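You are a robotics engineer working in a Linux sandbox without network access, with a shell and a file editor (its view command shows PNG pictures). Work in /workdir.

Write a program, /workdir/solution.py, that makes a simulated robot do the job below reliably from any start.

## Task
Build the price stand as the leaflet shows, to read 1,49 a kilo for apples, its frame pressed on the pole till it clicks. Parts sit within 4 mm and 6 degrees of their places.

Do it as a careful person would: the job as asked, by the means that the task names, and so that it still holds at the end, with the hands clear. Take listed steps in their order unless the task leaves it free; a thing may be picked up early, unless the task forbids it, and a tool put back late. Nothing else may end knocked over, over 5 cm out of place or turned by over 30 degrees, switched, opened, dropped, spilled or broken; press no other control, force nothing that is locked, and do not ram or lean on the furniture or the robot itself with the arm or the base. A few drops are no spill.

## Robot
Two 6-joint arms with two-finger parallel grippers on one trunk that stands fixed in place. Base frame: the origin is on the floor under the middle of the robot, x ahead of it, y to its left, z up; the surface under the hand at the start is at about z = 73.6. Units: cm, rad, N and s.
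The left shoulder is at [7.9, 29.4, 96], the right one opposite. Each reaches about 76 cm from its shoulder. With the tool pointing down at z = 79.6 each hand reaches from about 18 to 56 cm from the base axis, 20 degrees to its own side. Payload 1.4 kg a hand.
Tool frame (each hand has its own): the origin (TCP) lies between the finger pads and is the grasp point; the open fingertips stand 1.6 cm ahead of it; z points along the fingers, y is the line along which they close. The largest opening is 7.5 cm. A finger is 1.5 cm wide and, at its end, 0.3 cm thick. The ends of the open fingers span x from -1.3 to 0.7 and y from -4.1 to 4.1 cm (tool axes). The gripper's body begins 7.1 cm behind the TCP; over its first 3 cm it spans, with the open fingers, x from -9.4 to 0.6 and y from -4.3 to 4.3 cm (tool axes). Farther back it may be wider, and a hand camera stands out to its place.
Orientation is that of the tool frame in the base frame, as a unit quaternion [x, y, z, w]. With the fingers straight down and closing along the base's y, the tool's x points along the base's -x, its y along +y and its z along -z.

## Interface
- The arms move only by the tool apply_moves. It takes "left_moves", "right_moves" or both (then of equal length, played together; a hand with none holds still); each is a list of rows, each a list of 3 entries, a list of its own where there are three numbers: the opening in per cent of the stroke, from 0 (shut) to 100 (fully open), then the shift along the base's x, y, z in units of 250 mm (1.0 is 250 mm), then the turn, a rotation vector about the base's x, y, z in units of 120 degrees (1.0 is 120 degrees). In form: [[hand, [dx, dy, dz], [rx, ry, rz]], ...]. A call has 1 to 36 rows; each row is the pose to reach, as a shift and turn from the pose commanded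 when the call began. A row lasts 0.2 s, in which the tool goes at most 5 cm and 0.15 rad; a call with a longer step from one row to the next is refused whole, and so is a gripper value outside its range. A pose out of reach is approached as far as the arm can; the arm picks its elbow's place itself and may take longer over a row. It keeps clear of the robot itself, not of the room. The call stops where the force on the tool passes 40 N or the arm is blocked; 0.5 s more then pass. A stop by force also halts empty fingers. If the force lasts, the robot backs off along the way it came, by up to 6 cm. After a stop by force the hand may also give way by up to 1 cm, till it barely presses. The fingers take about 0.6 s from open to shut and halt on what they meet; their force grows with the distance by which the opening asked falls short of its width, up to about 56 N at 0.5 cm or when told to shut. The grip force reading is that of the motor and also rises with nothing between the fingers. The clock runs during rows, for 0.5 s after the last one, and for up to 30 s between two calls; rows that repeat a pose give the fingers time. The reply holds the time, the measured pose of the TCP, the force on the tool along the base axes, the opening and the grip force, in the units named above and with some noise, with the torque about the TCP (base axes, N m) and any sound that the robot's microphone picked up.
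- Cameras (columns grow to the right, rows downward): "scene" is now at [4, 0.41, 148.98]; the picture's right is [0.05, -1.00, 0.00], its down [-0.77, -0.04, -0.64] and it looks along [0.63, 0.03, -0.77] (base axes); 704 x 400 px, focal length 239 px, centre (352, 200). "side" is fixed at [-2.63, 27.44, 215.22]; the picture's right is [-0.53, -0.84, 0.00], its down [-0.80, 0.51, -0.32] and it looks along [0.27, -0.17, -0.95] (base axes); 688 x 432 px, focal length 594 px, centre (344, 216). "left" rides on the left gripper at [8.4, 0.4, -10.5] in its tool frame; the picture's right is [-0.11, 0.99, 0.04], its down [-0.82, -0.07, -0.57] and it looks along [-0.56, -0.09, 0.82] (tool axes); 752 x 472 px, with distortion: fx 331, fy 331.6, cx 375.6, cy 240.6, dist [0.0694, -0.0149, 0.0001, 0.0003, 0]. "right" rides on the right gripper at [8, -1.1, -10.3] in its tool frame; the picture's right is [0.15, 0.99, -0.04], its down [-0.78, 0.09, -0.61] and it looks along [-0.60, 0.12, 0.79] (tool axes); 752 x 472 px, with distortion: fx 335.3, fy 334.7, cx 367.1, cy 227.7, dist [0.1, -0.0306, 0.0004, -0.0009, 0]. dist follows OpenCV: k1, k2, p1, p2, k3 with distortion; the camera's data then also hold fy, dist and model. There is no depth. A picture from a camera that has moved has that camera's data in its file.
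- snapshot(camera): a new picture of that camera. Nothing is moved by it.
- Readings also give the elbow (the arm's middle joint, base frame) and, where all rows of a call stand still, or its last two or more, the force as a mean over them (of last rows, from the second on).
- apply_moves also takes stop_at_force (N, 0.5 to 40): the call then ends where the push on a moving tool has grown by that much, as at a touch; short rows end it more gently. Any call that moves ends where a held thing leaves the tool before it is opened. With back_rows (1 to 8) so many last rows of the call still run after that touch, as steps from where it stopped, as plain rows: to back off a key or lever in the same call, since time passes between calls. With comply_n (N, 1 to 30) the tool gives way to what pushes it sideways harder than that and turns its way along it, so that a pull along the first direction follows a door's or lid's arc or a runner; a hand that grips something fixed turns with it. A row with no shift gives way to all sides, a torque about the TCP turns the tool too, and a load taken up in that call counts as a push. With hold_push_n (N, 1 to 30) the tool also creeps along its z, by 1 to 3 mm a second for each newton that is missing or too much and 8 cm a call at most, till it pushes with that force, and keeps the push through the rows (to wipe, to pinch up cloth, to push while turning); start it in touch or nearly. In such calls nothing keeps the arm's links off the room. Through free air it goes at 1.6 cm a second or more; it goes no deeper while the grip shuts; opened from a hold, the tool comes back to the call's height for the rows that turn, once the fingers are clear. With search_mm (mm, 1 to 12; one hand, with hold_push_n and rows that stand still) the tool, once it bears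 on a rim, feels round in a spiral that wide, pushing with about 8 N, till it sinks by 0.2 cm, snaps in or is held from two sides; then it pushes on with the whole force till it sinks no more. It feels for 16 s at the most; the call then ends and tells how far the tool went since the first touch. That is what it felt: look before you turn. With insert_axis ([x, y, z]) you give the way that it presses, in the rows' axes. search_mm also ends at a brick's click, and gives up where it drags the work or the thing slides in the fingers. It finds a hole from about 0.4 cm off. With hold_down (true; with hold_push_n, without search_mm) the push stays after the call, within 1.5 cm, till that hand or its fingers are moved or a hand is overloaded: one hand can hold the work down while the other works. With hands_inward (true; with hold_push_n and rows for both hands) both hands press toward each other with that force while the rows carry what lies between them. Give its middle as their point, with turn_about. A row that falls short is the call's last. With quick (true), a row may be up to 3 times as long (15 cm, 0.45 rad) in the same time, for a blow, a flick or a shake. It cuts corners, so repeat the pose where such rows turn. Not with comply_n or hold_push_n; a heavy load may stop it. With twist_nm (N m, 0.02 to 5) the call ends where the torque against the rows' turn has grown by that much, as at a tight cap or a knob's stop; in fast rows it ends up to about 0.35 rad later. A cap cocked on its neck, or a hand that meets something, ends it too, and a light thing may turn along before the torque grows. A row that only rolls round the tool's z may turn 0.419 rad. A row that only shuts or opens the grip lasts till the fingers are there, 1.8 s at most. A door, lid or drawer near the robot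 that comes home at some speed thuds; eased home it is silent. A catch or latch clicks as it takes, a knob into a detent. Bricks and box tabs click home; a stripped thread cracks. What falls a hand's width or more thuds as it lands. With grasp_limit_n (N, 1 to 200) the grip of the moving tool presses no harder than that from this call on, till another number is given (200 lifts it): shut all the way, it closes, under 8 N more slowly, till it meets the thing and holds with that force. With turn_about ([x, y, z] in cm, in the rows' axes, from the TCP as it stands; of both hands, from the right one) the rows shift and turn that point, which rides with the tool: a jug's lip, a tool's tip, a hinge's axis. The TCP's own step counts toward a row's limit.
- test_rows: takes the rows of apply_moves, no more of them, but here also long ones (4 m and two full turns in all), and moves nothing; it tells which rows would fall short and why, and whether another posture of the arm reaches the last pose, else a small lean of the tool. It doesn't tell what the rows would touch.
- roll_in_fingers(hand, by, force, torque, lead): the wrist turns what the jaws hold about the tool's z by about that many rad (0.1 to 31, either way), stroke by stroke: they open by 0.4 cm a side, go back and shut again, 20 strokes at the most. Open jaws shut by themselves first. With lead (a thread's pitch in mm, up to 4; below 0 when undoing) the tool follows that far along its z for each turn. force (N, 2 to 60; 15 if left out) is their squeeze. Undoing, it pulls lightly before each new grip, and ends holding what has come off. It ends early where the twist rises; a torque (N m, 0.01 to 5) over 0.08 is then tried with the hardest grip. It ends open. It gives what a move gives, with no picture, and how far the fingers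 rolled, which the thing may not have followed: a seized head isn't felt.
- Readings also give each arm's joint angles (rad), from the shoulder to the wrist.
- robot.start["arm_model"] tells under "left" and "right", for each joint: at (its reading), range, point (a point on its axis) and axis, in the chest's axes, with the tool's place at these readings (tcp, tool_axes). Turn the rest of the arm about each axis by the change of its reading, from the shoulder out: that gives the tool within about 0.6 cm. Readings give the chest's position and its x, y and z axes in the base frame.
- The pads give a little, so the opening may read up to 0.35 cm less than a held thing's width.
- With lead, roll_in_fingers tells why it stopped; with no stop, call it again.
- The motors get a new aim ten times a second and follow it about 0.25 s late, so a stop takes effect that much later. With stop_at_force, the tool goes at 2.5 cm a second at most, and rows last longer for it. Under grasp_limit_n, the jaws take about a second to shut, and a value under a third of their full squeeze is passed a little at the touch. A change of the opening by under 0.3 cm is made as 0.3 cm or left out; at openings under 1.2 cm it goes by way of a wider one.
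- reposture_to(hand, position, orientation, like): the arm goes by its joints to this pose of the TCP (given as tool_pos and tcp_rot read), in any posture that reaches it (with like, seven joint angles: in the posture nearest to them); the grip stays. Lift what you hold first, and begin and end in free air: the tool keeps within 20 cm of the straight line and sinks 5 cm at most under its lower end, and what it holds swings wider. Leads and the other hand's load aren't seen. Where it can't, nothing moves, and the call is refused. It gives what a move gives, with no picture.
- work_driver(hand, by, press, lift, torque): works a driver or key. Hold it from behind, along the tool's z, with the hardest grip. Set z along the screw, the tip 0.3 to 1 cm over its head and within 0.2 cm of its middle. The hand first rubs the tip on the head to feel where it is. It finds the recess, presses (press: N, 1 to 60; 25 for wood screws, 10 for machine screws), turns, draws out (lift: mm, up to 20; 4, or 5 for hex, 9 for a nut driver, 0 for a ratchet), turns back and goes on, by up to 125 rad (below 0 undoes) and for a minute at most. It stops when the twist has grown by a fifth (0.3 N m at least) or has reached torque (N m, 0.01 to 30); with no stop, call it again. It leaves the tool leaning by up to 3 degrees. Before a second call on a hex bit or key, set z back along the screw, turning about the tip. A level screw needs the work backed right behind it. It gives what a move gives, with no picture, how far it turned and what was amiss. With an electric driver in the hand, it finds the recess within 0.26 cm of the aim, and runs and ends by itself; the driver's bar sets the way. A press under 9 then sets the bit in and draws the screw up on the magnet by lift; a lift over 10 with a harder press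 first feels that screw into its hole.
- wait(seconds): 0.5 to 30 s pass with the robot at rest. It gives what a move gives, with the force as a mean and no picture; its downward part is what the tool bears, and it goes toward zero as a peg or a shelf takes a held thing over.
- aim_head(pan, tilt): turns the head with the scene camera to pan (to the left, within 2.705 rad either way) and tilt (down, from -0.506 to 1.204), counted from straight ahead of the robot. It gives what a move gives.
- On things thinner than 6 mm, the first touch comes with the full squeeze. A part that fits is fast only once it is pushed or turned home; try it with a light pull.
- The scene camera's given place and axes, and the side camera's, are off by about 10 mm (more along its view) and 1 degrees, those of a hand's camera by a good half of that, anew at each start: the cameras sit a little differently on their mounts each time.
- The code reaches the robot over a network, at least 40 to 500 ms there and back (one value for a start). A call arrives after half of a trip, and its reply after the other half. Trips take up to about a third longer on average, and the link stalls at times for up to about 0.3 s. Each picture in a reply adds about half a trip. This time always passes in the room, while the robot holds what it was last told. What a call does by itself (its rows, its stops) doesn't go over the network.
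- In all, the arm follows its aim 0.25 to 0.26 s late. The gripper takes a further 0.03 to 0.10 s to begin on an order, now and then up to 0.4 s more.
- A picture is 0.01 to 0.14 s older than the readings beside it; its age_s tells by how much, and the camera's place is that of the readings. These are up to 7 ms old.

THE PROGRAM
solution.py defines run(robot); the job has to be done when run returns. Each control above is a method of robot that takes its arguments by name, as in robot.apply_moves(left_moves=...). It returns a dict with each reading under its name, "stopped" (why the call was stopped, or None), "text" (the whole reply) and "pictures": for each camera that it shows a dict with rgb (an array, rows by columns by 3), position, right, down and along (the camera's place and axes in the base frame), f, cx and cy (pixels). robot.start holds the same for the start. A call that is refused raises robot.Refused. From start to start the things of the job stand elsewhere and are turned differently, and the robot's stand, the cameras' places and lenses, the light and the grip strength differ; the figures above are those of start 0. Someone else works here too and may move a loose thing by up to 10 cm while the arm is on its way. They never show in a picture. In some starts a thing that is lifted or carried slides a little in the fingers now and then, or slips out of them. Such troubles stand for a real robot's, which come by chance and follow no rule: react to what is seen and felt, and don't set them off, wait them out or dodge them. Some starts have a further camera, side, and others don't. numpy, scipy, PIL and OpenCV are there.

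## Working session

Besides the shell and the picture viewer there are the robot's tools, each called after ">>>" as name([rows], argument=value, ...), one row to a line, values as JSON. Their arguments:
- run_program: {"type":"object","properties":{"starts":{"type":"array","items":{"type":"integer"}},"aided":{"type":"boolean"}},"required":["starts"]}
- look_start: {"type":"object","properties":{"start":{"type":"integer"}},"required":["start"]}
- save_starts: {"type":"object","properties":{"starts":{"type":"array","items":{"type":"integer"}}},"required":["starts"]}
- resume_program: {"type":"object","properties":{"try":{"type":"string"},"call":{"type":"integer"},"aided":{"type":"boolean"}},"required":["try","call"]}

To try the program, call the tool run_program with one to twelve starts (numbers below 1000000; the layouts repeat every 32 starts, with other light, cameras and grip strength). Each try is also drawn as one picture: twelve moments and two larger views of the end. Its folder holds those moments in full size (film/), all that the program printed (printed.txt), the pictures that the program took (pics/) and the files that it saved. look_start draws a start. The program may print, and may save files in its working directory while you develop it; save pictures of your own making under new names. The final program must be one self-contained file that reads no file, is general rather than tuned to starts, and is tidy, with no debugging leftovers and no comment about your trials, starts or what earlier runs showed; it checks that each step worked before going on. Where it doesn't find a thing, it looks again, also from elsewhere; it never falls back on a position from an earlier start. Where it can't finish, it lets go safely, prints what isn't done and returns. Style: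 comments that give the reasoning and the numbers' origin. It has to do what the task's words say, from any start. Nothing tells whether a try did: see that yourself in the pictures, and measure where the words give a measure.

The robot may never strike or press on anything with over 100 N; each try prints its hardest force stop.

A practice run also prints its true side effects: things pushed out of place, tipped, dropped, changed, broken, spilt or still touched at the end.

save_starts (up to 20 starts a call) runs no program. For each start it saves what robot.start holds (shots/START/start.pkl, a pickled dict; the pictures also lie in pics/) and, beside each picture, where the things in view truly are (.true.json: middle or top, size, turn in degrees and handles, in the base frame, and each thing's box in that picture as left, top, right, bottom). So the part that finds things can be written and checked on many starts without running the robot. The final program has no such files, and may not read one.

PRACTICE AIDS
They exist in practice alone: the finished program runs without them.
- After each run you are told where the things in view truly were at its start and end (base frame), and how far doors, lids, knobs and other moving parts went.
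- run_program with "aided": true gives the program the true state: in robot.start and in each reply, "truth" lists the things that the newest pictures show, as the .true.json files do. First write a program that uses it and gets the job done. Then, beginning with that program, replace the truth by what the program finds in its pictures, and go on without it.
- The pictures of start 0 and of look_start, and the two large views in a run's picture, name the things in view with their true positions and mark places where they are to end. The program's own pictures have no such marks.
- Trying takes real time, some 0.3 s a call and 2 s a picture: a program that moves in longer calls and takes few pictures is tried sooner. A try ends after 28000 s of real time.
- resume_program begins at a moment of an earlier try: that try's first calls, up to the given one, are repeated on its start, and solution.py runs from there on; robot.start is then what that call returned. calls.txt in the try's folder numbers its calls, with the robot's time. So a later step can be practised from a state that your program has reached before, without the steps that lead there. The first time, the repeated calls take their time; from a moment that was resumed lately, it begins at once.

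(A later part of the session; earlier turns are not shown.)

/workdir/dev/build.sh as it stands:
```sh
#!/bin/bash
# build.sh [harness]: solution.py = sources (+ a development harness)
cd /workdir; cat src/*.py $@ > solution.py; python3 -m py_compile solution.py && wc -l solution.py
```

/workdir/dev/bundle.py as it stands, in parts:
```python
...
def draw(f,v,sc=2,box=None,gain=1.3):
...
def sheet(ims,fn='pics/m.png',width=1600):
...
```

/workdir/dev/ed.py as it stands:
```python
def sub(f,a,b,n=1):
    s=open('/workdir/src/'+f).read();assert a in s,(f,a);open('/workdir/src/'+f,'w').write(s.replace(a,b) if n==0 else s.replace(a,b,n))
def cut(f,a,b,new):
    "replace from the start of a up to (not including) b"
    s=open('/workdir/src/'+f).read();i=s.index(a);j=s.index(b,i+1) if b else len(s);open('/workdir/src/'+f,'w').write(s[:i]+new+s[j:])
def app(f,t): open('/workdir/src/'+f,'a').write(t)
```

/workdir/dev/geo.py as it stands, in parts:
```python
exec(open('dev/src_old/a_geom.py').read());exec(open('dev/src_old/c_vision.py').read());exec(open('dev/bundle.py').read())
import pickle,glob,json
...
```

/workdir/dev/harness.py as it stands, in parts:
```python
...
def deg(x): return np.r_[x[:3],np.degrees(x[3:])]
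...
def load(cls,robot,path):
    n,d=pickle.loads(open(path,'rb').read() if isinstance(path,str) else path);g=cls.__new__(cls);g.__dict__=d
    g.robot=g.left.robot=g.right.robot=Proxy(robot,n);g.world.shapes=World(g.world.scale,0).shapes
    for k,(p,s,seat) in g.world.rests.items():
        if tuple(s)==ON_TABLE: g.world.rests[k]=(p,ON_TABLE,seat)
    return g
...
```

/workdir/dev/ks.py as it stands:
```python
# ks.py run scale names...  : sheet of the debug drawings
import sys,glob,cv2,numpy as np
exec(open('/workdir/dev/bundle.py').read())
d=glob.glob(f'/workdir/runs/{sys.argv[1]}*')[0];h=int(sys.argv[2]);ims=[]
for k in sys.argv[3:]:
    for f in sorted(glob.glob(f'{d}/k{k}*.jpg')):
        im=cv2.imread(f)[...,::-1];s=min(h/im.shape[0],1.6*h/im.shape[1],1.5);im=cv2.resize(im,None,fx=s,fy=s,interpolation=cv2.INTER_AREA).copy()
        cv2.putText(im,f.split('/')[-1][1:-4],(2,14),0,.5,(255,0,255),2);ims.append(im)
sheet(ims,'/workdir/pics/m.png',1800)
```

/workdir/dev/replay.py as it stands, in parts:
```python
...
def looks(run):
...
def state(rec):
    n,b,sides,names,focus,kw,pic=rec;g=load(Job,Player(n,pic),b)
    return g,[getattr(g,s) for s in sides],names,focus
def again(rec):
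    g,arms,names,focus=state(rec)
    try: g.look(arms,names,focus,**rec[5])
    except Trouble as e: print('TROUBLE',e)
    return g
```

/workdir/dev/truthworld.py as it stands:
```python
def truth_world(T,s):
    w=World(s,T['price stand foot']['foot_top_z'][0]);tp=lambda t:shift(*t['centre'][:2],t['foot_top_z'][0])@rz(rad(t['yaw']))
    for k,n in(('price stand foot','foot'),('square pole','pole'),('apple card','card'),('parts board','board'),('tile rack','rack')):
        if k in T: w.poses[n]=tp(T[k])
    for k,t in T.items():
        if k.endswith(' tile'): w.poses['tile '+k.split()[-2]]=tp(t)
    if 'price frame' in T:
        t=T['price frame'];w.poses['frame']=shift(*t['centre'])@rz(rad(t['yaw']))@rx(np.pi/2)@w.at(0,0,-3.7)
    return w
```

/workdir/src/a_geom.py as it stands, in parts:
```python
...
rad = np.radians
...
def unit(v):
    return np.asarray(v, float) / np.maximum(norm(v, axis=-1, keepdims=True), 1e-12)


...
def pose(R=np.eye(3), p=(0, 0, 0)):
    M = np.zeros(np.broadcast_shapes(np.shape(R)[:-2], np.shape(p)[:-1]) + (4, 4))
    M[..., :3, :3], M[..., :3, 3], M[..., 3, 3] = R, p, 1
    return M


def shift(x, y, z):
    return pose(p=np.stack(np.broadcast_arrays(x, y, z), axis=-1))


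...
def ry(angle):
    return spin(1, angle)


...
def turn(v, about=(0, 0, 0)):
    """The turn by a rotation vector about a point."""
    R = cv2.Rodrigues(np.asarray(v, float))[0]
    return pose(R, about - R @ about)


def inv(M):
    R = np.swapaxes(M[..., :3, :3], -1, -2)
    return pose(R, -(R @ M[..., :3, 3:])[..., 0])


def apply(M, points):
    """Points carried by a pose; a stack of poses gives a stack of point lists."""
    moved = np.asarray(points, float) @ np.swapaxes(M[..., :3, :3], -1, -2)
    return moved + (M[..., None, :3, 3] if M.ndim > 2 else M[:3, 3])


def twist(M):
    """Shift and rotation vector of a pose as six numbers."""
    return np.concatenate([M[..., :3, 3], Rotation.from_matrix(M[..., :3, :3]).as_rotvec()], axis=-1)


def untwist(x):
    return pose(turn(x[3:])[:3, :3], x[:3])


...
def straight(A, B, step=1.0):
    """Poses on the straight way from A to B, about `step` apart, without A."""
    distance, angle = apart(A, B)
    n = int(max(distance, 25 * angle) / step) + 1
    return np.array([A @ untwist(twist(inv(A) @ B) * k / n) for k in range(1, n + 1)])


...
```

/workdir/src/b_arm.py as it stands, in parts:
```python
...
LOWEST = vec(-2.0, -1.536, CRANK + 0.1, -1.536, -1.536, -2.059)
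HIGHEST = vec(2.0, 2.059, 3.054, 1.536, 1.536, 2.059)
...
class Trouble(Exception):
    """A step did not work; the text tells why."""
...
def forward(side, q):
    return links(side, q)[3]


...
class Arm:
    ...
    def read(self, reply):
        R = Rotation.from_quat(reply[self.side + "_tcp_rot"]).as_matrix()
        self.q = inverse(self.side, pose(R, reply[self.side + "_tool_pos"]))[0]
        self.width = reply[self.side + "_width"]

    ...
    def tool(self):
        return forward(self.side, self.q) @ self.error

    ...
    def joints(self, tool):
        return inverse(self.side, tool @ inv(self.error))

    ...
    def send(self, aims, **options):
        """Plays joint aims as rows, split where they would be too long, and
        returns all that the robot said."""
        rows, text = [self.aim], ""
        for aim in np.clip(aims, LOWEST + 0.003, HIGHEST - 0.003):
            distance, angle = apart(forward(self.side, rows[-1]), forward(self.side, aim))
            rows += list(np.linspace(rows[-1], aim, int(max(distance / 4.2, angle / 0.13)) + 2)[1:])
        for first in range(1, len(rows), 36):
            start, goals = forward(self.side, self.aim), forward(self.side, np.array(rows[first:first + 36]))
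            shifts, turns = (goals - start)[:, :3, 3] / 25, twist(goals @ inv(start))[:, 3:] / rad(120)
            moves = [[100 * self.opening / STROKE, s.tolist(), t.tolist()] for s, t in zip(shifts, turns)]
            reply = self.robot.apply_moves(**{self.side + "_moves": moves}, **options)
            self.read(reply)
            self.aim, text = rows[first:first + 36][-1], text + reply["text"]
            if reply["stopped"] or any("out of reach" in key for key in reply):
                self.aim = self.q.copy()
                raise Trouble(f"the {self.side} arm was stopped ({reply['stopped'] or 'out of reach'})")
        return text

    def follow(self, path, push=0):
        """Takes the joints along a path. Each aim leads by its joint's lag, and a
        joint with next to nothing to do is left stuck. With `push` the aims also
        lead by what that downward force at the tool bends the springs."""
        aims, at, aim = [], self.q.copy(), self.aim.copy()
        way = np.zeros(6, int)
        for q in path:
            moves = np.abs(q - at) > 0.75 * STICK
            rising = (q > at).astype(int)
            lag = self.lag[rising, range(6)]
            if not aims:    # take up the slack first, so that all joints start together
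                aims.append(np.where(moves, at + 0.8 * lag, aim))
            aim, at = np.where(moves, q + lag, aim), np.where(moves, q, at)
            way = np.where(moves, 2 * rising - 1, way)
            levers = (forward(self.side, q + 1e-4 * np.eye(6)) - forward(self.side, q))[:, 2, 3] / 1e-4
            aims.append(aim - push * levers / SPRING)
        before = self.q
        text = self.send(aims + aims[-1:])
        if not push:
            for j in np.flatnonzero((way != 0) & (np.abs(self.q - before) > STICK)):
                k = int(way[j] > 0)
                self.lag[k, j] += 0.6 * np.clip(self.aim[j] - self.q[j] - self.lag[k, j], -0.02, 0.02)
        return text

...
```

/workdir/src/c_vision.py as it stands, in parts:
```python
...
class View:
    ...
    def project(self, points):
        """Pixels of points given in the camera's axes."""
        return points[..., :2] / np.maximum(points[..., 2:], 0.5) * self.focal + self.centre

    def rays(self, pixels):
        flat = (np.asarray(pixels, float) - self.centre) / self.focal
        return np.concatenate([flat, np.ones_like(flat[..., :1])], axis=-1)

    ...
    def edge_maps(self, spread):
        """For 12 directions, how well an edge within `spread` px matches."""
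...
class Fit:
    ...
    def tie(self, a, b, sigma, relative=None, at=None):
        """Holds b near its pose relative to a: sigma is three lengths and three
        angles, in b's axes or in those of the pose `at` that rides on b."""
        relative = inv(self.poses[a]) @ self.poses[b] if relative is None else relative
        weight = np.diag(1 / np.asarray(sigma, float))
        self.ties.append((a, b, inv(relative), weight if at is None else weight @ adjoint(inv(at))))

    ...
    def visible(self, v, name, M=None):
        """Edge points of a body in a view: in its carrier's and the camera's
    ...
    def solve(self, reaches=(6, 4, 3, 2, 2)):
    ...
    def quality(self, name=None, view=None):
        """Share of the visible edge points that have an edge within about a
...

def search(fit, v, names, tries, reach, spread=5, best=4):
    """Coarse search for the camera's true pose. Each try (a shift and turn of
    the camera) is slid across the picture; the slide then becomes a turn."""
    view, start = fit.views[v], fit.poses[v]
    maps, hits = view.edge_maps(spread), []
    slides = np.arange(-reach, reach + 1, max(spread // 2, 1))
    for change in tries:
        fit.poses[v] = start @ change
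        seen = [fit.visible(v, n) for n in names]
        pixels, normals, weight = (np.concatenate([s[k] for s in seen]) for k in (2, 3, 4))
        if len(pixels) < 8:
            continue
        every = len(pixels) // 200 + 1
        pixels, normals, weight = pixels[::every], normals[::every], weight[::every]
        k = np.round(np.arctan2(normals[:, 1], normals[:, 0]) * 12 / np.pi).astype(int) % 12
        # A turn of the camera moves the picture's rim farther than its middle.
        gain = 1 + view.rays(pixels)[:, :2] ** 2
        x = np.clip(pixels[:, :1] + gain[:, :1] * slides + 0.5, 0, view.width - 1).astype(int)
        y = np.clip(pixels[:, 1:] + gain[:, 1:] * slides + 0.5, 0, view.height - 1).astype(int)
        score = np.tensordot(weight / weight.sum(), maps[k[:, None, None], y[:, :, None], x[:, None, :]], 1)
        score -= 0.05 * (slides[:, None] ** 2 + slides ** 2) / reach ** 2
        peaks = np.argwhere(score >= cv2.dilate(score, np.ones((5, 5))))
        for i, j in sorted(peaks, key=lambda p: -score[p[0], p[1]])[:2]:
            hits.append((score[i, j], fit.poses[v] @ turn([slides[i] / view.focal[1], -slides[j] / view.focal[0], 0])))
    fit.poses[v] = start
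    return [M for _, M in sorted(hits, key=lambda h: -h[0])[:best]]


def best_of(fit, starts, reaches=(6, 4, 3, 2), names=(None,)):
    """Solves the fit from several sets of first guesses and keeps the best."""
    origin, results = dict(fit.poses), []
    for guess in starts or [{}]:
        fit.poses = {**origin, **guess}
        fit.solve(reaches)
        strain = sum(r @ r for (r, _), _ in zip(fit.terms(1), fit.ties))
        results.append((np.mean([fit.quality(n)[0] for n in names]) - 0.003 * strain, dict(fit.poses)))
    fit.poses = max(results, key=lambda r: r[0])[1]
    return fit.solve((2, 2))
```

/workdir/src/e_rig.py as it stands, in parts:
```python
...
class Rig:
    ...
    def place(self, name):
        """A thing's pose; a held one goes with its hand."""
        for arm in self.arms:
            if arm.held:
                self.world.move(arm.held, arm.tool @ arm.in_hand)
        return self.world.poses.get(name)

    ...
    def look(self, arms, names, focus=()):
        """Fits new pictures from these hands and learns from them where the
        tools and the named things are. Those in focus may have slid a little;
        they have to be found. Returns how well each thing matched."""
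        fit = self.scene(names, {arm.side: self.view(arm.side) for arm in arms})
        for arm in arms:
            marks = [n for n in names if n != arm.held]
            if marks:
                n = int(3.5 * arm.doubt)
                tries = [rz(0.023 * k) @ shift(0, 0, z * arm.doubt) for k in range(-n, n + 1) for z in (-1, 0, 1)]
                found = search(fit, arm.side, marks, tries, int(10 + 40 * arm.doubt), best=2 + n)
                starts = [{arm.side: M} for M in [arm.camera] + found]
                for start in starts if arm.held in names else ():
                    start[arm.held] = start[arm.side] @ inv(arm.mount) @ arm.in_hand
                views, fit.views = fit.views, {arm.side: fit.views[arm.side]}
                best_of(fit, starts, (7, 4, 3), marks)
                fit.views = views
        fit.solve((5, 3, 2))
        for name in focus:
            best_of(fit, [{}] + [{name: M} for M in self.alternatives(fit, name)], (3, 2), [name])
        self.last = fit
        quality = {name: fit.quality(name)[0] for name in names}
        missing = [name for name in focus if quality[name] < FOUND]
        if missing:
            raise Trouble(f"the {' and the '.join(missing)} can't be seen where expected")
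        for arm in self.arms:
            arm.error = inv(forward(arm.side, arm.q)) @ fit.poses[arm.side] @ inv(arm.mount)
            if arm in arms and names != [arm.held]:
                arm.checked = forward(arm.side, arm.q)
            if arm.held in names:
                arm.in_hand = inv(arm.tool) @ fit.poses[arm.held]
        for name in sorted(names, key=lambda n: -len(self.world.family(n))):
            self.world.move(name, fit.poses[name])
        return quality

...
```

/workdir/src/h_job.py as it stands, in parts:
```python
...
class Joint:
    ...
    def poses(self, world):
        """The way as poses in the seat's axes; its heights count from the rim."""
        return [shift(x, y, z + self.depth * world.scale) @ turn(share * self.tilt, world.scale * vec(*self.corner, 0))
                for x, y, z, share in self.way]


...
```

>>> resume_program(try="017_start0", call=88)

```text
start 0: the program ran to its end; ended at 147 s after 5 calls; force stops 0; side effects: price frame is still touched; picture: runs/018_start0/film.png
truly, at the start (base frame, cm): price stand foot middle [42.3, 10.0, 75.1], turned -28.0 degrees; square pole middle [40.8, 26.0, 78.7], turned -90.0 degrees; figure one tile middle [43.0, -27.5, 77.4], turned -76.0 degrees; figure four tile middle [50.2, -25.8, 77.4], turned -76.0 degrees; figure nine tile middle [39.7, -14.1, 77.4], turned -76.0 degrees; kilo tile middle [48.1, -11.6, 77.4], turned -85.0 degrees; apple card middle [44.3, 40.0, 80.6], turned -87.0 degrees; price frame middle [35.9, 45.5, 75.6], turned -48.0 degrees; parts board middle [40.2, 36.9, 75.2], turned -87.0 degrees; leaflet middle [66.5, 15.3, 86.9], turned -84.0 degrees; figure seven tile middle [41.3, -20.8, 77.4], turned -76.0 degrees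; tile rack middle [45.0, -19.9, 74.9], turned -76.0 degrees; figure six tile middle [48.6, -19.0, 77.4], turned -76.0 degrees
truly, at the end (base frame, cm): price stand foot middle [32.2, -0.7, 75.1], turned -134.0 degrees; square pole middle [32.2, -0.7, 78.5], turned -134.0 degrees; figure one tile middle [43.0, -27.5, 77.4], turned -76.0 degrees; figure four tile middle [50.2, -25.8, 77.4], turned -76.0 degrees; figure nine tile middle [39.7, -14.1, 77.4], turned -76.0 degrees; kilo tile middle [48.1, -11.6, 77.4], turned -85.0 degrees; apple card middle [44.3, 40.0, 80.6], turned -87.0 degrees; price frame middle [40.8, 7.0, 96.6], turned -31.0 degrees; leaflet middle [66.5, 15.3, 86.9], turned -84.0 degrees; figure six tile middle [48.6, -19.0, 77.4], turned -76.0 degrees; figure seven tile middle [41.3, -20.8, 77.4], turned -76.0 degrees; tile rack middle [45.0, -19.9, 74.9], turned -76.0 degrees; parts board middle [40.2, 36.9, 75.2], turned -87.0 degrees
t: 143.9
left_tool_pos: [38.09, 8.32, 92.4]
left_tcp_rot: [0.272, 0.866, -0.12, 0.402]
left_ft_force: [2.0, -5.3, -2.3]
left_mean force: [2.53, -4.23, -2.32]
left_moment: [1.07, -0.17, 0.71]
left_width: 5.16
left_grasp_force: 56.0
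left_joint angles: [0.597, -0.052, 0.0, 2.316, 0.012, 1.573, -0.012]
left_elbow: [6.5, 29.69, 122.39]
right_tool_pos: [40.82, 5.43, 96.45]
right_tcp_rot: [-0.201, 0.77, 0.517, 0.314]
right_ft_force: [-2.7, 2.5, 2.1]
right_mean force: [-2.69, 2.26, 1.83]
right_moment: [-0.77, 0.2, -0.85]
right_width: 1.97
right_grasp_force: 55.8
right_joint angles: [0.539, 0.354, 0.0, 2.056, -0.478, 0.866, 0.529]
right_elbow: [15.61, -24.3, 120.8]
right joints allow a turn about the tool's z of: [1.571, -2.618]
chest position: [-0.01, -0.0, 96.0]
chest axes: [[1.0, 0.0, 0.0], [0.0, 1.0, 0.0], [0.0, 0.0, 1.0]]
head pan, tilt: [0.098, 0.948]
t: 145.7
left_tool_pos: [38.16, 8.44, 92.37]
left_tcp_rot: [0.271, 0.867, -0.114, 0.402]
left_ft_force: [-0.2, 0.0, 0.3]
left_mean force: [0.03, -0.84, -0.25]
left_moment: [-0.01, -0.01, 0.0]
left_width: 7.51
left_grasp_force: 0.1
left_joint angles: [0.599, -0.052, 0.0, 2.316, 0.016, 1.587, -0.014]
left_elbow: [6.53, 29.62, 122.39]
left hand out of reach, approached as far as the arm can: row 1 (row 1: the arm can't take that pose from this posture; short by 0.0 cm and 0.087 rad)
right_tool_pos: [40.41, 5.47, 96.36]
right_tcp_rot: [-0.218, 0.764, 0.521, 0.311]
right_ft_force: [-2.4, -0.9, 0.3]
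right_mean force: [-2.28, 0.08, 0.21]
right_moment: [0.03, 0.0, -0.02]
right_width: 1.86
right_grasp_force: 55.6
right_joint angles: [0.539, 0.358, 0.0, 2.056, -0.478, 0.834, 0.504]
right_elbow: [15.59, -24.22, 120.71]
left joints allow a turn about the tool's z of: [2.094, -2.094]
chest position: [-0.01, -0.0, 96.0]
chest axes: [[1.0, 0.0, 0.0], [0.0, 1.0, 0.0], [0.0, 0.0, 1.0]]
head pan, tilt: [0.098, 0.948]
, 2.316, 0.016, 1.587, -0.014]
left_elbow: [6.53, 29.62, 122.39]
right_tool_pos: [40.41, 5.47, 96.36]
right_tcp_rot: [-0.218, 0.764, 0.521, 0.311]
right_ft_force: [-1.9, -0.4, -0.6]
right_mean force: [-2.54, -0.95, -0.23]
right_moment: [-0.02, -0.01, -0.04]
right_width: 1.86
right_grasp_force: 55.6
right_joint angles: [0.539, 0.358, 0.0, 2.056, -0.478, 0.834, 0.504]
right_elbow: [15.59, -24.22, 120.71]
left joints allow a turn about the tool's z of: [2.094, -2.094]
chest position: [-0.01, -0.0, 96.0]
chest axes: [[1.0, 0.0, 0.0], [0.0, 1.0, 0.0], [0.0, 0.0, 1.0]]
head pan, tilt: [0.098, 0.948]
```

```bash
cd /workdir && cat > /tmp/t.py <<'EOF'
exec(open('/workdir/dev/replay.py').read())
np.set_printoptions(precision=3)
L=looks('017')
for n in(73,75,78,81,85):
    g=again(L[n])
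    for a in g.arms: print(n,a.side,a.q,a.aim-a.q,deg(twist(a.error)))
print(g.left.lag)
w=g.world
print(deg(twist(inv(g.right.tool)@g.place('frame'))),deg(twist(g.left.in_hand@g.left.grasp)))
sheet([draw(g.last,v,1.3) for v in('left','right')],width=2000)
EOF
python3 /tmp/t.py
```

```text
73 left [ 0.47   0.481  2.031  0.68  -0.022  1.348] [-0.009 -0.034 -0.018  0.019 -0.02  -0.007] [ 0.15   0.003 -0.109 -2.744 -0.631 -2.318]
73 right [ 0.03   0.42   1.791  1.113 -0.794 -1.703] [ 0.01   0.024  0.009 -0.019 -0.015 -0.014] [-0.273 -0.191  0.02   2.084 -0.154 -2.907]
75 left [-0.589 -0.053  2.31   0.015  0.05   0.014] [-0.011 -0.033  0.019 -0.047 -0.021 -0.016] [ 0.15   0.003 -0.109 -2.744 -0.631 -2.318]
75 right [ 0.03   0.42   1.791  1.113 -0.794 -1.703] [ 0.01   0.024  0.009 -0.019 -0.015 -0.014] [-0.273 -0.191  0.02   2.084 -0.154 -2.907]
78 left [-0.589 -0.053  2.31   0.015  0.05   0.014] [-0.011 -0.033  0.019 -0.047 -0.021 -0.016] [-0.176 -0.082 -0.215 -2.761 -1.656 -2.79 ]
78 right [ 0.442  0.171  2.25  -0.485 -0.772  0.521] [ 0.003 -0.025  0.014 -0.022  0.008  0.013] [-0.004 -0.325  0.21   2.019 -0.328 -2.158]
81 left [-0.589 -0.053  2.31   0.015  0.05   0.014] [-0.011 -0.033  0.019 -0.047 -0.021 -0.016] [-0.135 -0.185  0.038 -4.334 -1.797 -3.118]
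81 right [ 0.481  0.226  2.179 -0.446 -0.741  0.499] [ 0.006  0.022 -0.025  0.023  0.014 -0.016] [-0.011 -0.3    0.219  2.124 -0.385 -2.058]
85 left [-0.589 -0.053  2.31   0.015  0.05   0.014] [-0.011 -0.033  0.019 -0.047 -0.021 -0.016] [-0.183 -0.16  -0.15  -5.189 -1.829 -3.608]
85 right [ 0.527  0.344  2.081 -0.501 -0.721  0.511] [ 0.007  0.024 -0.027 -0.026  0.011  0.014] [-0.003 -0.326  0.216  2.256 -0.449 -2.045]
[[-0.01  -0.033 -0.018 -0.035 -0.021 -0.015]
 [ 0.007  0.019  0.017  0.021  0.019  0.01 ]]
[ -1.937   0.471   4.981   0.306 160.506  -1.807] [ 0.01   0.008 -0.058 -0.236  0.027  0.399]
```

View /workdir/pics/m.png

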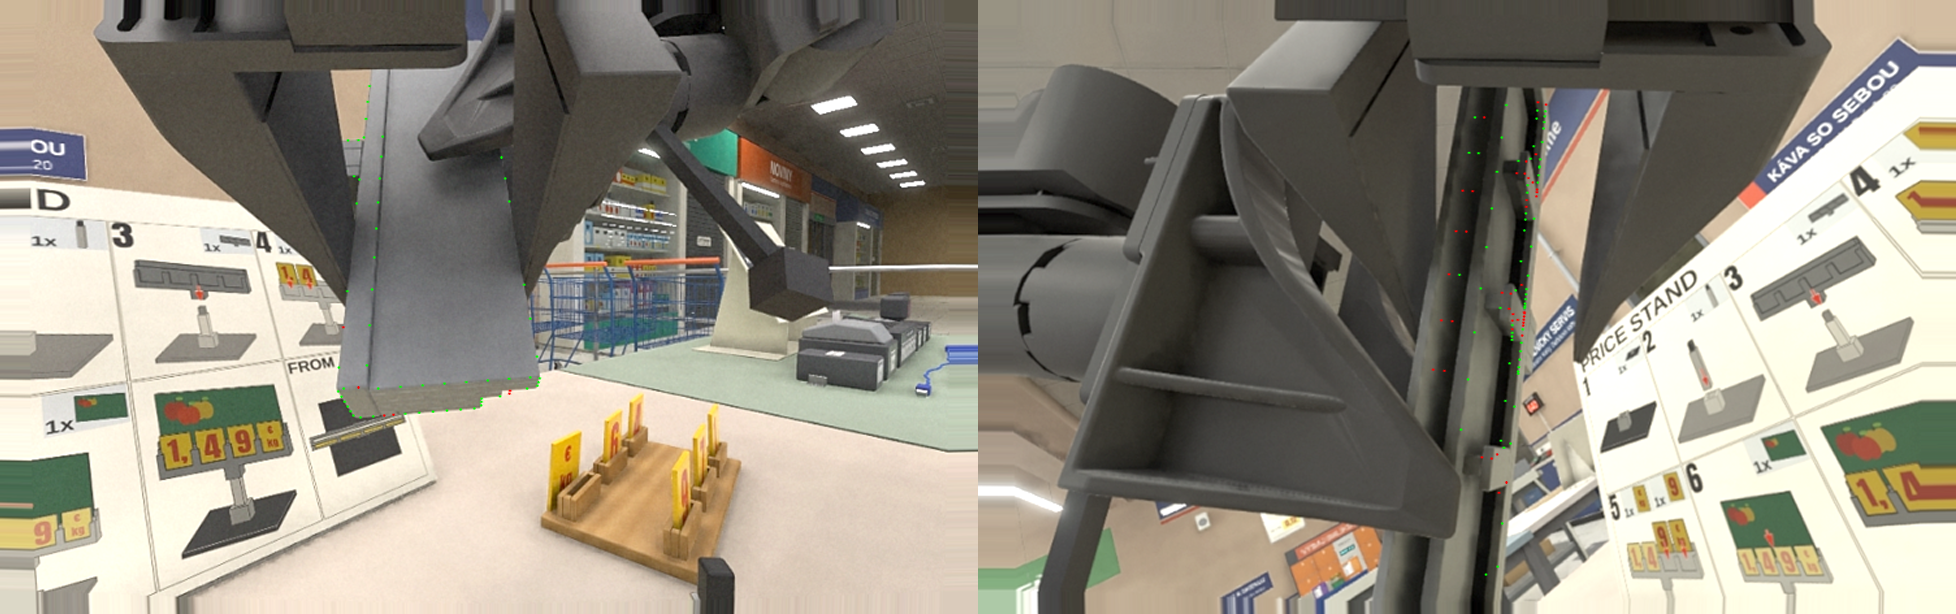

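```bash
cd /workdir && cat > dev/x_2.py <<'EOF'
def run(robot):
    np.set_printoptions(precision=3)
    fh=open('/workdir/runs/017_start0/looks.pkl','rb')
    while True:
        try: r=pickle.load(fh)
        except EOFError: break
    g=load(Job,robot,r[1]);a=g.left;a.read(robot.start);R=g.robot
    def note(t): print(t,a.q,a.aim-a.q,[ (k,v) for k,v in R.rep.items() if 'reach' in k])
    def S(x):
        try:
            aim=x[-1].copy();a.send(x)
        except Trouble: a.aim=aim
    a.opening=7.5;S([a.aim]*2);note('open')
    path=list(a.joints(straight(a.tool,a.tool@shift(0,0,-8)))[0]);S([p+a.aim-a.q for p in path]);note('back')
    for s in(1,-1,1,-1):
        S([a.aim+s*.12*np.ones(6)]*3);note(s)
    M=forward('left',a.aim)
    r=R.reposture_to(hand='left',position=M[:3,3].tolist(),orientation=Rotation.from_matrix(M[:3,:3]).as_quat().tolist(),like=R.rep['left_joint angles']);a.read(r);note('resync');print(r['t'],r['text'][-300:])
    for s in(1,-1):
        S([a.aim+s*.12*np.ones(6)]*3);note(s)
EOF
dev/build.sh dev/harness.py dev/x_2.py
```

```text
1453 solution.py
```

>>> resume_program(try="017_start0", call=88)

```text
start 0: the program ran to its end; ended at 158 s after 9 calls; force stops 0; side effects: price frame is still touched; picture: runs/019_start0/film.png
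truly, at the start (base frame, cm): price stand foot middle [42.3, 10.0, 75.1], turned -28.0 degrees; square pole middle [40.8, 26.0, 78.7], turned -90.0 degrees; figure one tile middle [43.0, -27.5, 77.4], turned -76.0 degrees; figure four tile middle [50.2, -25.8, 77.4], turned -76.0 degrees; figure nine tile middle [39.7, -14.1, 77.4], turned -76.0 degrees; kilo tile middle [48.1, -11.6, 77.4], turned -85.0 degrees; apple card middle [44.3, 40.0, 80.6], turned -87.0 degrees; price frame middle [35.9, 45.5, 75.6], turned -48.0 degrees; parts board middle [40.2, 36.9, 75.2], turned -87.0 degrees; leaflet middle [66.5, 15.3, 86.9], turned -84.0 degrees; figure seven tile middle [41.3, -20.8, 77.4], turned -76.0 degrees; tile rack middle [45.0, -19.9, 74.9], turned -76.0 degrees; figure six tile middle [48.6, -19.0, 77.4], turned -76.0 degrees
truly, at the end (base frame, cm): price stand foot middle [32.2, -0.7, 75.1], turned -134.0 degrees; square pole middle [32.2, -0.7, 78.5], turned -134.0 degrees; figure one tile middle [43.0, -27.5, 77.4], turned -76.0 degrees; figure four tile middle [50.2, -25.8, 77.4], turned -76.0 degrees; figure nine tile middle [39.7, -14.1, 77.4], turned -76.0 degrees; kilo tile middle [48.1, -11.6, 77.4], turned -85.0 degrees; apple card middle [44.3, 40.0, 80.6], turned -87.0 degrees; price frame middle [40.8, 7.0, 96.6], turned -31.0 degrees; leaflet middle [66.5, 15.3, 86.9], turned -84.0 degrees; figure six tile middle [48.6, -19.0, 77.4], turned -76.0 degrees; figure seven tile middle [41.3, -20.8, 77.4], turned -76.0 degrees; tile rack middle [45.0, -19.9, 74.9], turned -76.0 degrees; parts board middle [40.2, 36.9, 75.2], turned -87.0 degrees
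open [-0.598 -0.051  2.314  0.016 -0.015  0.014] [-0.001 -0.035  0.015 -0.048  0.043 -0.017] [('left hand out of reach, approached as far as the arm can', "row 1 (row 1: the arm can't take that pose from this posture; short by 0.0 cm and 0.087 rad)")]
back [-0.655 -0.345  2.302  0.312 -0.045 -0.015] [ 0.023 -0.067  0.069 -0.058  0.049 -0.008] []
1 [-0.558 -0.246  2.409  0.423  0.043  0.071] [ 0.046 -0.046  0.081 -0.049  0.082  0.026] []
-1 [-0.651 -0.347  2.317  0.363 -0.037 -0.017] [ 0.02  -0.065  0.053 -0.109  0.041 -0.007] []
1 [-0.559 -0.25   2.414  0.423  0.042  0.068] [ 0.047 -0.042  0.077 -0.049  0.083  0.028] []
-1 [-0.639 -0.351  2.315  0.366 -0.026 -0.007] [ 0.008 -0.061  0.055 -0.112  0.031 -0.017] []
resync [-0.635 -0.395  2.346  0.296 -0.013 -0.011] [ 0.003 -0.017  0.024 -0.042  0.018 -0.012] []
155.0 nt: [0.0, 0.0, -0.07]
right_width: 1.86
right_grasp_force: 55.6
right_joint angles: [0.539, 0.358, 0.0, 2.056, -0.478, 0.834, 0.504]
right_elbow: [15.59, -24.22, 120.71]
chest position: [-0.01, -0.0, 96.0]
chest axes: [[1.0, 0.0, 0.0], [0.0, 1.0, 0.0], [0.0, 0.0, 1.0]]
head pan, tilt: [0.098, 0.948]
1 [-0.527 -0.303  2.475  0.355  0.103  0.079] [0.015 0.011 0.016 0.019 0.022 0.017] []
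-1 [-0.63  -0.404  2.386  0.286  0.015 -0.013] [-0.002 -0.008 -0.016 -0.032 -0.01  -0.01 ] []
```

```bash
cd /workdir && cat > /tmp/t.py <<'EOF'
exec(open('/workdir/dev/replay.py').read())
L=looks('017');ims=[]
for n in(78,81,85):
    g=again(L[n]);f=g.last;P=dict(f.poses);rng=np.random.default_rng(0);res=[]
    T=P['frame']@shift(0,0,5)
    V=f.views;f.views={'right':V['right']};f.ties=[t for t in f.ties if t[1]!='right'];f.tie('base','frame',[.001]*6);f.tie('base','right',[2,2,2,.2,.2,.2])
    for k in range(60):
        x=rng.normal(size=6)*[.25,.15,.25,.05,.03,.03]*(k>0)
        f.poses=dict(P);f.poses['right']=T@untwist(x)@inv(T)@P['right'];f.solve((8,5,3,2,2))
        res.append((f.quality()[0],deg(twist(inv(T)@f.poses['right']@inv(P['right'])@T)),dict(f.poses)))
    res.sort(key=lambda r:-r[0]);print(n)
    for r in res[:20:3]: print(round(r[0],2),r[1])
    f.poses=res[0][2];f.solve((2,));ims.append(draw(f,'right',3,True))
sheet(ims,width=2000)
EOF
time python3 /tmp/t.py
```

```text
78
0.66 [-0.01  0.11  0.03  5.97  0.25 -0.14]
0.52 [-0.   -0.   -0.04 -0.27 -0.22 -0.03]
0.5 [-0.03 -0.    0.08  0.12  0.31 -0.  ]
0.49 [ 0.2  -0.   -0.64 -0.5  -4.48 -0.01]
0.48 [-0.04 -0.01  0.12 -0.47  0.57  0.05]
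0.48 [ 0.45 -0.01  0.01 -0.18  0.92  0.05]
0.46 [ 0.42 -0.   -0.23 -0.62  3.08  0.12]
81
0.53 [ 0.25 -0.    0.06  0.26 -0.99 -0.08]
0.51 [ 0.06 -0.02  0.8   1.15  2.54  0.02]
0.51 [ 0.05 -0.   -0.16 -0.3  -0.69  0.05]
0.49 [-0.93 -0.04  0.58  1.43  1.73  0.22]
0.47 [-0.29 -0.05 -0.04 -6.27 -1.38 -0.02]
0.46 [-0.19 -0.38  0.78  1.48  3.87  0.34]
0.41 [-0.3  -0.06 -1.19 -2.99 -5.28 -1.13]
85
0.58 [-0.08 -0.12  0.29 -3.96  2.55  0.02]
0.53 [ 0.   -0.   -0.    0.12 -0.08  0.01]
0.52 [-0.3  -0.    0.02  0.01  1.77  0.05]
0.51 [ 0.41  0.   -0.04 -0.04  3.83  0.2 ]
0.5 [-0.01 -0.13  0.71 -3.31  0.82  0.01]
0.48 [-0.09  0.25  1.33 -4.44  1.26  0.01]
0.46 [ 0.08  0.01 -0.6  -0.22 -3.12  0.06]
real	0m5.447s
user	0m5.492s
sys	0m0.184s
```

View /workdir/pics/m.png

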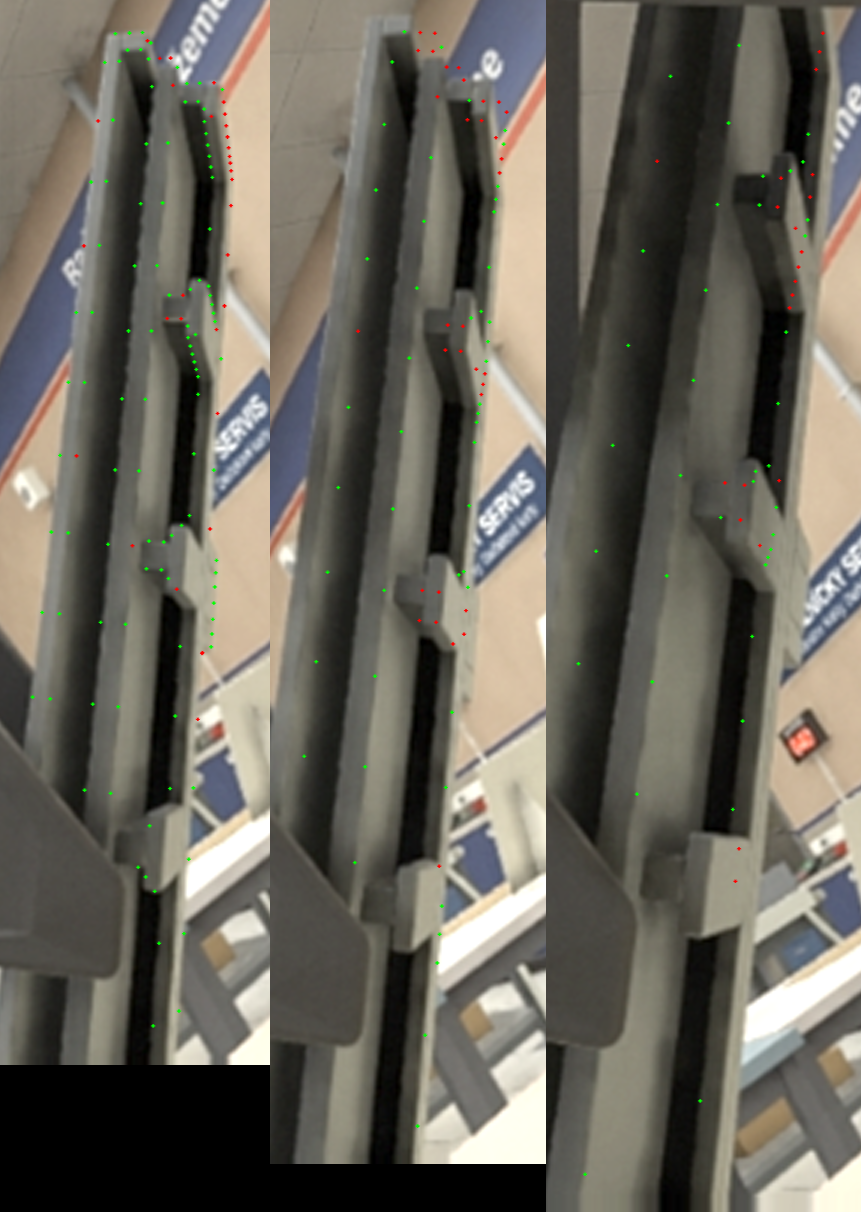

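```bash
cd /workdir && python3 - <<'EOF'
exec(open('/workdir/dev/ed.py').read())
cut('c_vision.py','def search(','def best_of','''def search(fit, v, names, doubt, rng, best):
    """Coarse search for the camera's true pose. It is swung at random round what
    it sees, each such try is slid across the picture, and the slide becomes a turn."""
    view, camera, hits = fit.views[v], fit.poses[v], []
    seen = [fit.visible(v, n) for n in names]
    local, normals, weight = (np.concatenate([s[k] for s in seen]) for k in (1, 3, 4))
    if len(local) < 8:
        return []
    every, reach = len(local) // 150 + 1, int(10 + 40 * doubt)
    local, normals, weight = local[::every], normals[::every], weight[::every]
    k = np.round(np.arctan2(normals[:, 1], normals[:, 0]) * 12 / np.pi).astype(int) % 12
    maps, slides, middle = view.edge_maps(5), np.arange(-reach, reach + 1, 2), local.mean(0)
    for size in np.linspace(0, 1.3, int(20 + 80 * doubt)) ** 0.5:
        x = size * doubt * rng.normal(size=4)
        change = shift(*0.7 * x[3] * unit(middle)) @ turn(0.04 * x[:3], middle)
        pixels = view.project(apply(inv(change), local))
        # A turn of the camera moves the picture's rim farther than its middle.
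        gain = 1 + view.rays(pixels)[:, :2] ** 2
        x = np.clip(pixels[:, :1] + gain[:, :1] * slides + 0.5, 0, view.width - 1).astype(int)
        y = np.clip(pixels[:, 1:] + gain[:, 1:] * slides + 0.5, 0, view.height - 1).astype(int)
        score = np.tensordot(weight / weight.sum(), maps[k[:, None, None], y[:, :, None], x[:, None, :]], 1)
        score -= 0.05 * (slides[:, None] ** 2 + slides ** 2) / reach ** 2
        i, j = np.unravel_index(score.argmax(), score.shape)
        hits.append((score[i, j], camera @ change @ turn([slides[i] / view.focal[1], -slides[j] / view.focal[0], 0])))
    return [M for _, M in sorted(hits, key=lambda hit: -hit[0])[:best]]


''')
cut('e_rig.py','                n = int(3.5 * arm.doubt)','                for start in starts','''                found = search(fit, arm.side, marks, arm.doubt, self.rng, int(2 + 5 * arm.doubt))
                starts = [{arm.side: M} for M in [arm.camera] + found]
''')
sub('e_rig.py','if arm in arms and names != [arm.held]:','if arm in arms and (len(arms) == 2 or names != [arm.held]):')
cut('b_arm.py','''            if reply["stopped"] or any(''','        return text','''            if reply["stopped"] or any("out of reach" in key for key in reply):
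                # The robot has changed the commanded pose, from which rows count.
                short = reply["stopped"] or np.abs(self.aim - self.q).max() > 0.15
                self.command(self.q if short else self.aim, reply)
                if short:
                    raise Trouble(f"the {self.side} arm was stopped ({reply['stopped'] or 'out of reach'})")
''')
sub('b_arm.py','''    def follow(self''','''    def command(self, aim, reply):
        """Sets the commanded pose outright, close to where the arm is."""
        self.aim = np.clip(aim, LOWEST + 0.01, HIGHEST - 0.01)
        M = forward(self.side, self.aim)
        try:
            self.read(self.robot.reposture_to(hand=self.side, position=M[:3, 3].tolist(), like=reply[self.side + "_joint angles"],
                                              orientation=Rotation.from_matrix(M[:3, :3]).as_quat().tolist()))
        except self.robot.Refused:
            self.aim = self.q.copy()

    def follow(self''')
EOF
cat > /tmp/t.py <<'EOF'
exec(open('/workdir/dev/replay.py').read())
L=looks('017');ims=[]
for n in(78,81,85):
  for seed in range(3):
    g,arms,names,focus=state(L[n]);g.rng=np.random.default_rng(seed);g.left.checked=None if n==78 else forward('left',g.left.q);g.right.checked=None;t=time.time()
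    g.look(arms,names,focus);print(n,g.last.quality('frame','right'),deg(twist(inv(g.place('frame'))@g.right.tool@ry(rad(160.)))),time.time()-t)
EOF
python3 /tmp/t.py; dev/build.sh dev/harness.py dev/x_1.py
```

```text
78 (np.float64(0.6528787383169569), np.float64(120.0)) [ 1.35 -0.83 10.41  5.58 -0.42 -1.8 ] 0.6412458419799805
78 (np.float64(0.5064294524599536), np.float64(102.5)) [ 1.33 -0.36 10.44 -0.5  -0.83 -1.66] 0.5585927963256836
78 (np.float64(0.5066545577308625), np.float64(102.5)) [ 1.33 -0.36 10.44 -0.51 -0.85 -1.67] 0.5482118129730225
81 (np.float64(0.46503075616924605), np.float64(110.5)) [ 0.62 -0.39  8.79 -0.91 -1.44 -0.96] 0.6011486053466797
81 (np.float64(0.4616542950459344), np.float64(109.0)) [ 0.62 -0.36  8.6  -1.12 -1.16 -0.85] 0.5596694946289062
81 (np.float64(0.519436617283479), np.float64(117.0)) [ 0.71 -0.56  8.57  3.34  0.44 -0.58] 0.5960850715637207
85 (np.float64(0.48961869632989763), np.float64(100.5)) [-0.16 -0.71  5.4  -0.77  0.18  0.02] 0.5608577728271484
85 (np.float64(0.5628098726724181), np.float64(60.0)) [-0.16 -0.78  5.38 -6.57 -0.15  0.01] 0.5498249530792236
85 (np.float64(0.4896059105614489), np.float64(100.5)) [-0.16 -0.71  5.4  -0.77  0.16  0.02] 0.5856287479400635
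1450 solution.py
```

>>> run_program(starts=[0], aided=true)

```text
start 0: the program crashed; ended at 198 s after 114 calls; force stops 1, the hardest at 60 N; side effects: price frame is still touched; picture: runs/020_start0/film.png
truly, at the start (base frame, cm): price stand foot middle [42.3, 10.0, 75.1], turned -28.0 degrees; square pole middle [40.8, 26.0, 78.7], turned -90.0 degrees; figure one tile middle [43.0, -27.5, 77.4], turned -76.0 degrees; figure four tile middle [50.2, -25.8, 77.4], turned -76.0 degrees; figure nine tile middle [39.7, -14.1, 77.4], turned -76.0 degrees; kilo tile middle [48.1, -11.6, 77.4], turned -85.0 degrees; apple card middle [44.3, 40.0, 80.6], turned -87.0 degrees; price frame middle [35.9, 45.5, 75.6], turned -48.0 degrees; parts board middle [40.2, 36.9, 75.2], turned -87.0 degrees; leaflet middle [66.5, 15.3, 86.9], turned -84.0 degrees; figure seven tile middle [41.3, -20.8, 77.4], turned -76.0 degrees; tile rack middle [45.0, -19.9, 74.9], turned -76.0 degrees; figure six tile middle [48.6, -19.0, 77.4], turned -76.0 degrees
truly, at the end (base frame, cm): price stand foot middle [32.4, -0.9, 75.1], turned -135.0 degrees; square pole middle [32.5, -0.9, 78.5], turned 45.0 degrees; figure one tile middle [43.0, -27.5, 77.4], turned -76.0 degrees; figure four tile middle [50.2, -25.8, 77.4], turned -76.0 degrees; figure nine tile middle [39.7, -14.1, 77.4], turned -76.0 degrees; kilo tile middle [48.1, -11.6, 77.4], turned -85.0 degrees; apple card middle [44.4, 40.0, 80.6], turned -86.0 degrees; price frame middle [32.6, -1.0, 84.7], turned -45.0 degrees; figure seven tile middle [41.3, -20.8, 77.4], turned -76.0 degrees; tile rack middle [45.0, -19.9, 74.9], turned -76.0 degrees; figure six tile middle [48.6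, -19.0, 77.4], turned -76.0 degrees; leaflet middle [66.5, 15.3, 86.9], turned -84.0 degrees; parts board middle [40.2, 36.9, 75.2], turned -86.0 degrees
.65 dr[-0.01  0.01  0.04 -0.07  0.03  0.06] dl[-0.   -0.01 -0.01 -0.05  0.04 -0.04] d_frame[ 0.01  0.02 -0.05  0.02  0.01 -0.08] d_pole[-0.02  0.01 -0.   -0.14 -0.13 -0.02]
 look[103] r+l doubt[0.5, 0.2] 2.7s foot:0.97/0.90 pole:0.00/0.64 frame:0.71/0.67 dr[-0.06 -0.14 -0.08  0.38  0.16  0.28] dl[-0.02  0.01 -0.   -0.04 -0.05 -0.04] d_frame[ 0.07 -0.15  0.05 -0.14  0.04 -0.15]
height over rim -1.2116767061210072
 look[106] r+l doubt[0.24, 0.2] 2.6s foot:0.98/0.92 pole:0.00/0.67 frame:0.72/0.69 dr[ 0.08 -0.02  0.04  0.13 -0.07 -0.05] dl[-0.02 -0.04  0.03  0.03  0.04  0.06] d_frame[-0.07 -0.03 -0.02 -0.05 -0.18  0.08]
height 0.11982293099266883
10 [-2.7, -1.6, 9.0] -0.11704412284372268
18 [1.9, 0.4, 15.8] -0.2929521335206573
26 [-1.4, -1.5, 27.1] -0.808716666148797
 look[111] r+l doubt[0.29, 0.2] 2.8s foot:0.76/0.90 pole:0.00/0.57 frame:0.69/0.67 dr[ 0.27  0.15 -0.64 -0.78 -0.05 -0.02] dl[ 0.06 -0.02 -0.01 -0.01  0.1  -0.01] d_frame[-0.11  0.21  0.77  0.87  0.83 -0.22]
height -0.02886288093799294
   [113] apply_moves: stopped=stopped in row 1 (right hand): the force on the tool passed its limit at 60 N (the readings are from after the stop); the commanded pose is now the measured one ["right joints allow a turn about the tool's z of: [0.698, -3.491]", 'stops so far: 1, the hardest at 60 N', 'stopped in row 1 (right hand): the force on the tool passed its limit at 60 N (the readings are from after the stop); the commanded pose is now the measured one']
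Traceback (most recent call last):
  File "solution.py", line 1449, in run
    for n in JOINTS: print('=====',n);g.insert(n)
                                      ~~~~~~~~^^^
  File "solution.py", line 1382, in insert
    self.release(arm, 1.0)
    ~~~~~~~~~~~~^^^^^^^^^^
  File "solution.py", line 1261, in release
    arm.grip(arm.width + by)
    ~~~~~~~~^^^^^^^^^^^^^^^^
  File "solution.py", line 352, in grip
    self.send([self.aim] * 2)
    ~~~~~~~~~^^^^^^^^^^^^^^^^
  File "solution.py", line 270, in send
    raise Trouble(f"the {self.side} arm was stopped ({reply['stopped'] or 'out of reach'})")
sol.Trouble: the right arm was stopped (stopped in row 1 (right hand): the force on the tool passed its limit at 60 N (the readings are from after the stop); the commanded pose is now the measured one)
```

```bash
cd /workdir && grep -n -i "\[[0-9]*\] apply\|height\|====" runs/020_start0/printed.txt | cut -c1-300; grep "look\[\(8\|9\)" runs/020_start0/printed.txt | cut -c1-250;  python3 dev/ks.py 020 450 100 103 111
```

```text
9:===== pole
19:height over rim -0.058320353279946335
22:height over rim -1.382593550563421
24:height -0.07767857864043037
26:height 0.007877539790868582
27:===== frame
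43:height over rim -1.2116767061210072
45:height 0.11982293099266883
50:height -0.02886288093799294
51:   [113] apply_moves: stopped=stopped in row 1 (right hand): the force on the tool passed its limit at 60 N (the readings are from after the stop); the commanded pose is now the measured one ["right joints allow a turn about the tool's z of: [0.698, -3.491]", 'stops so far: 1, the hardest at 60 N
58:    for n in JOINTS: print('=====',n);g.insert(n)
 look[8] l doubt[0.38] 1.0s foot:0.85 dl[-0.   -0.01  0.02  0.04 -0.22 -0.06] d_foot[-0.    0.05  0.    0.   -0.01 -0.22]
 look[80] r+l doubt[0.36, 0.2] 2.3s frame:0.57/0.92 dr[-0.02  0.01 -0.03 -0.29 -0.1   0.01] dl[-0.01 -0.01  0.   -0.08  0.03 -0.03] d_frame[-0.01 -0.   -0.   -0.13  0.02  0.08]
 look[86] r doubt[0.23] 1.3s frame:0.66 dr[-0. -0.  0.  0. -0.  0.] d_frame[ 0.04 -0.04 -0.07 -0.61 -0.37  0.02]
 look[88] r doubt[1.0] 1.4s foot:0.96 pole:0.78 frame:0.70 dr[ 0.09  0.79  0.02 -1.89 -1.13  0.47] d_frame[ 0.07  0.89 -0.02  1.19 -1.83 -1.06] d_pole[-0.36 -0.03 -0.01  0.72  0.44  1.07]
 look[91] r+l doubt[0.2, 1.0] 3.1s foot:0.94/0.90 pole:0.92/0.67 frame:0.70/0.64 dr[ 0.01  0.01 -0.05  0.26  0.29  0.17] dl[ 0.48  0.07 -0.53  0.4  -0.57 -0.62] d_frame[-0.03 -0.02  0.06 -0.4   0.42 -0.16] d_pole[ 0.07 -0.01 -0.   -0.89 -1.03 -0.16]
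 look[94] r+l doubt[0.39, 0.2] 2.6s foot:0.97/0.92 pole:0.00/0.62 frame:0.69/0.64 dr[-0.1   0.04  0.   -0.03 -0.18 -0.12] dl[ 0.01  0.02 -0.01 -0.15  0.16  0.02] d_frame[ 0.1   0.05 -0.03  0.18 -0.16  0.08] d_pole[-0.07  0.03  0.01  0.55  0.81  0.24]
 look[99] r+l doubt[0.24, 0.2] 2.7s foot:0.98/0.90 pole:0.00/0.62 frame:0.71/0.65 dr[-0.01  0.01  0.04 -0.07  0.03  0.06] dl[-0.   -0.01 -0.01 -0.05  0.04 -0.04] d_frame[ 0.01  0.02 -0.05  0.02  0.01 -0.08] d_pole[-0.02  0.01 -0.   -0.14 -0.13 -0.02]
```

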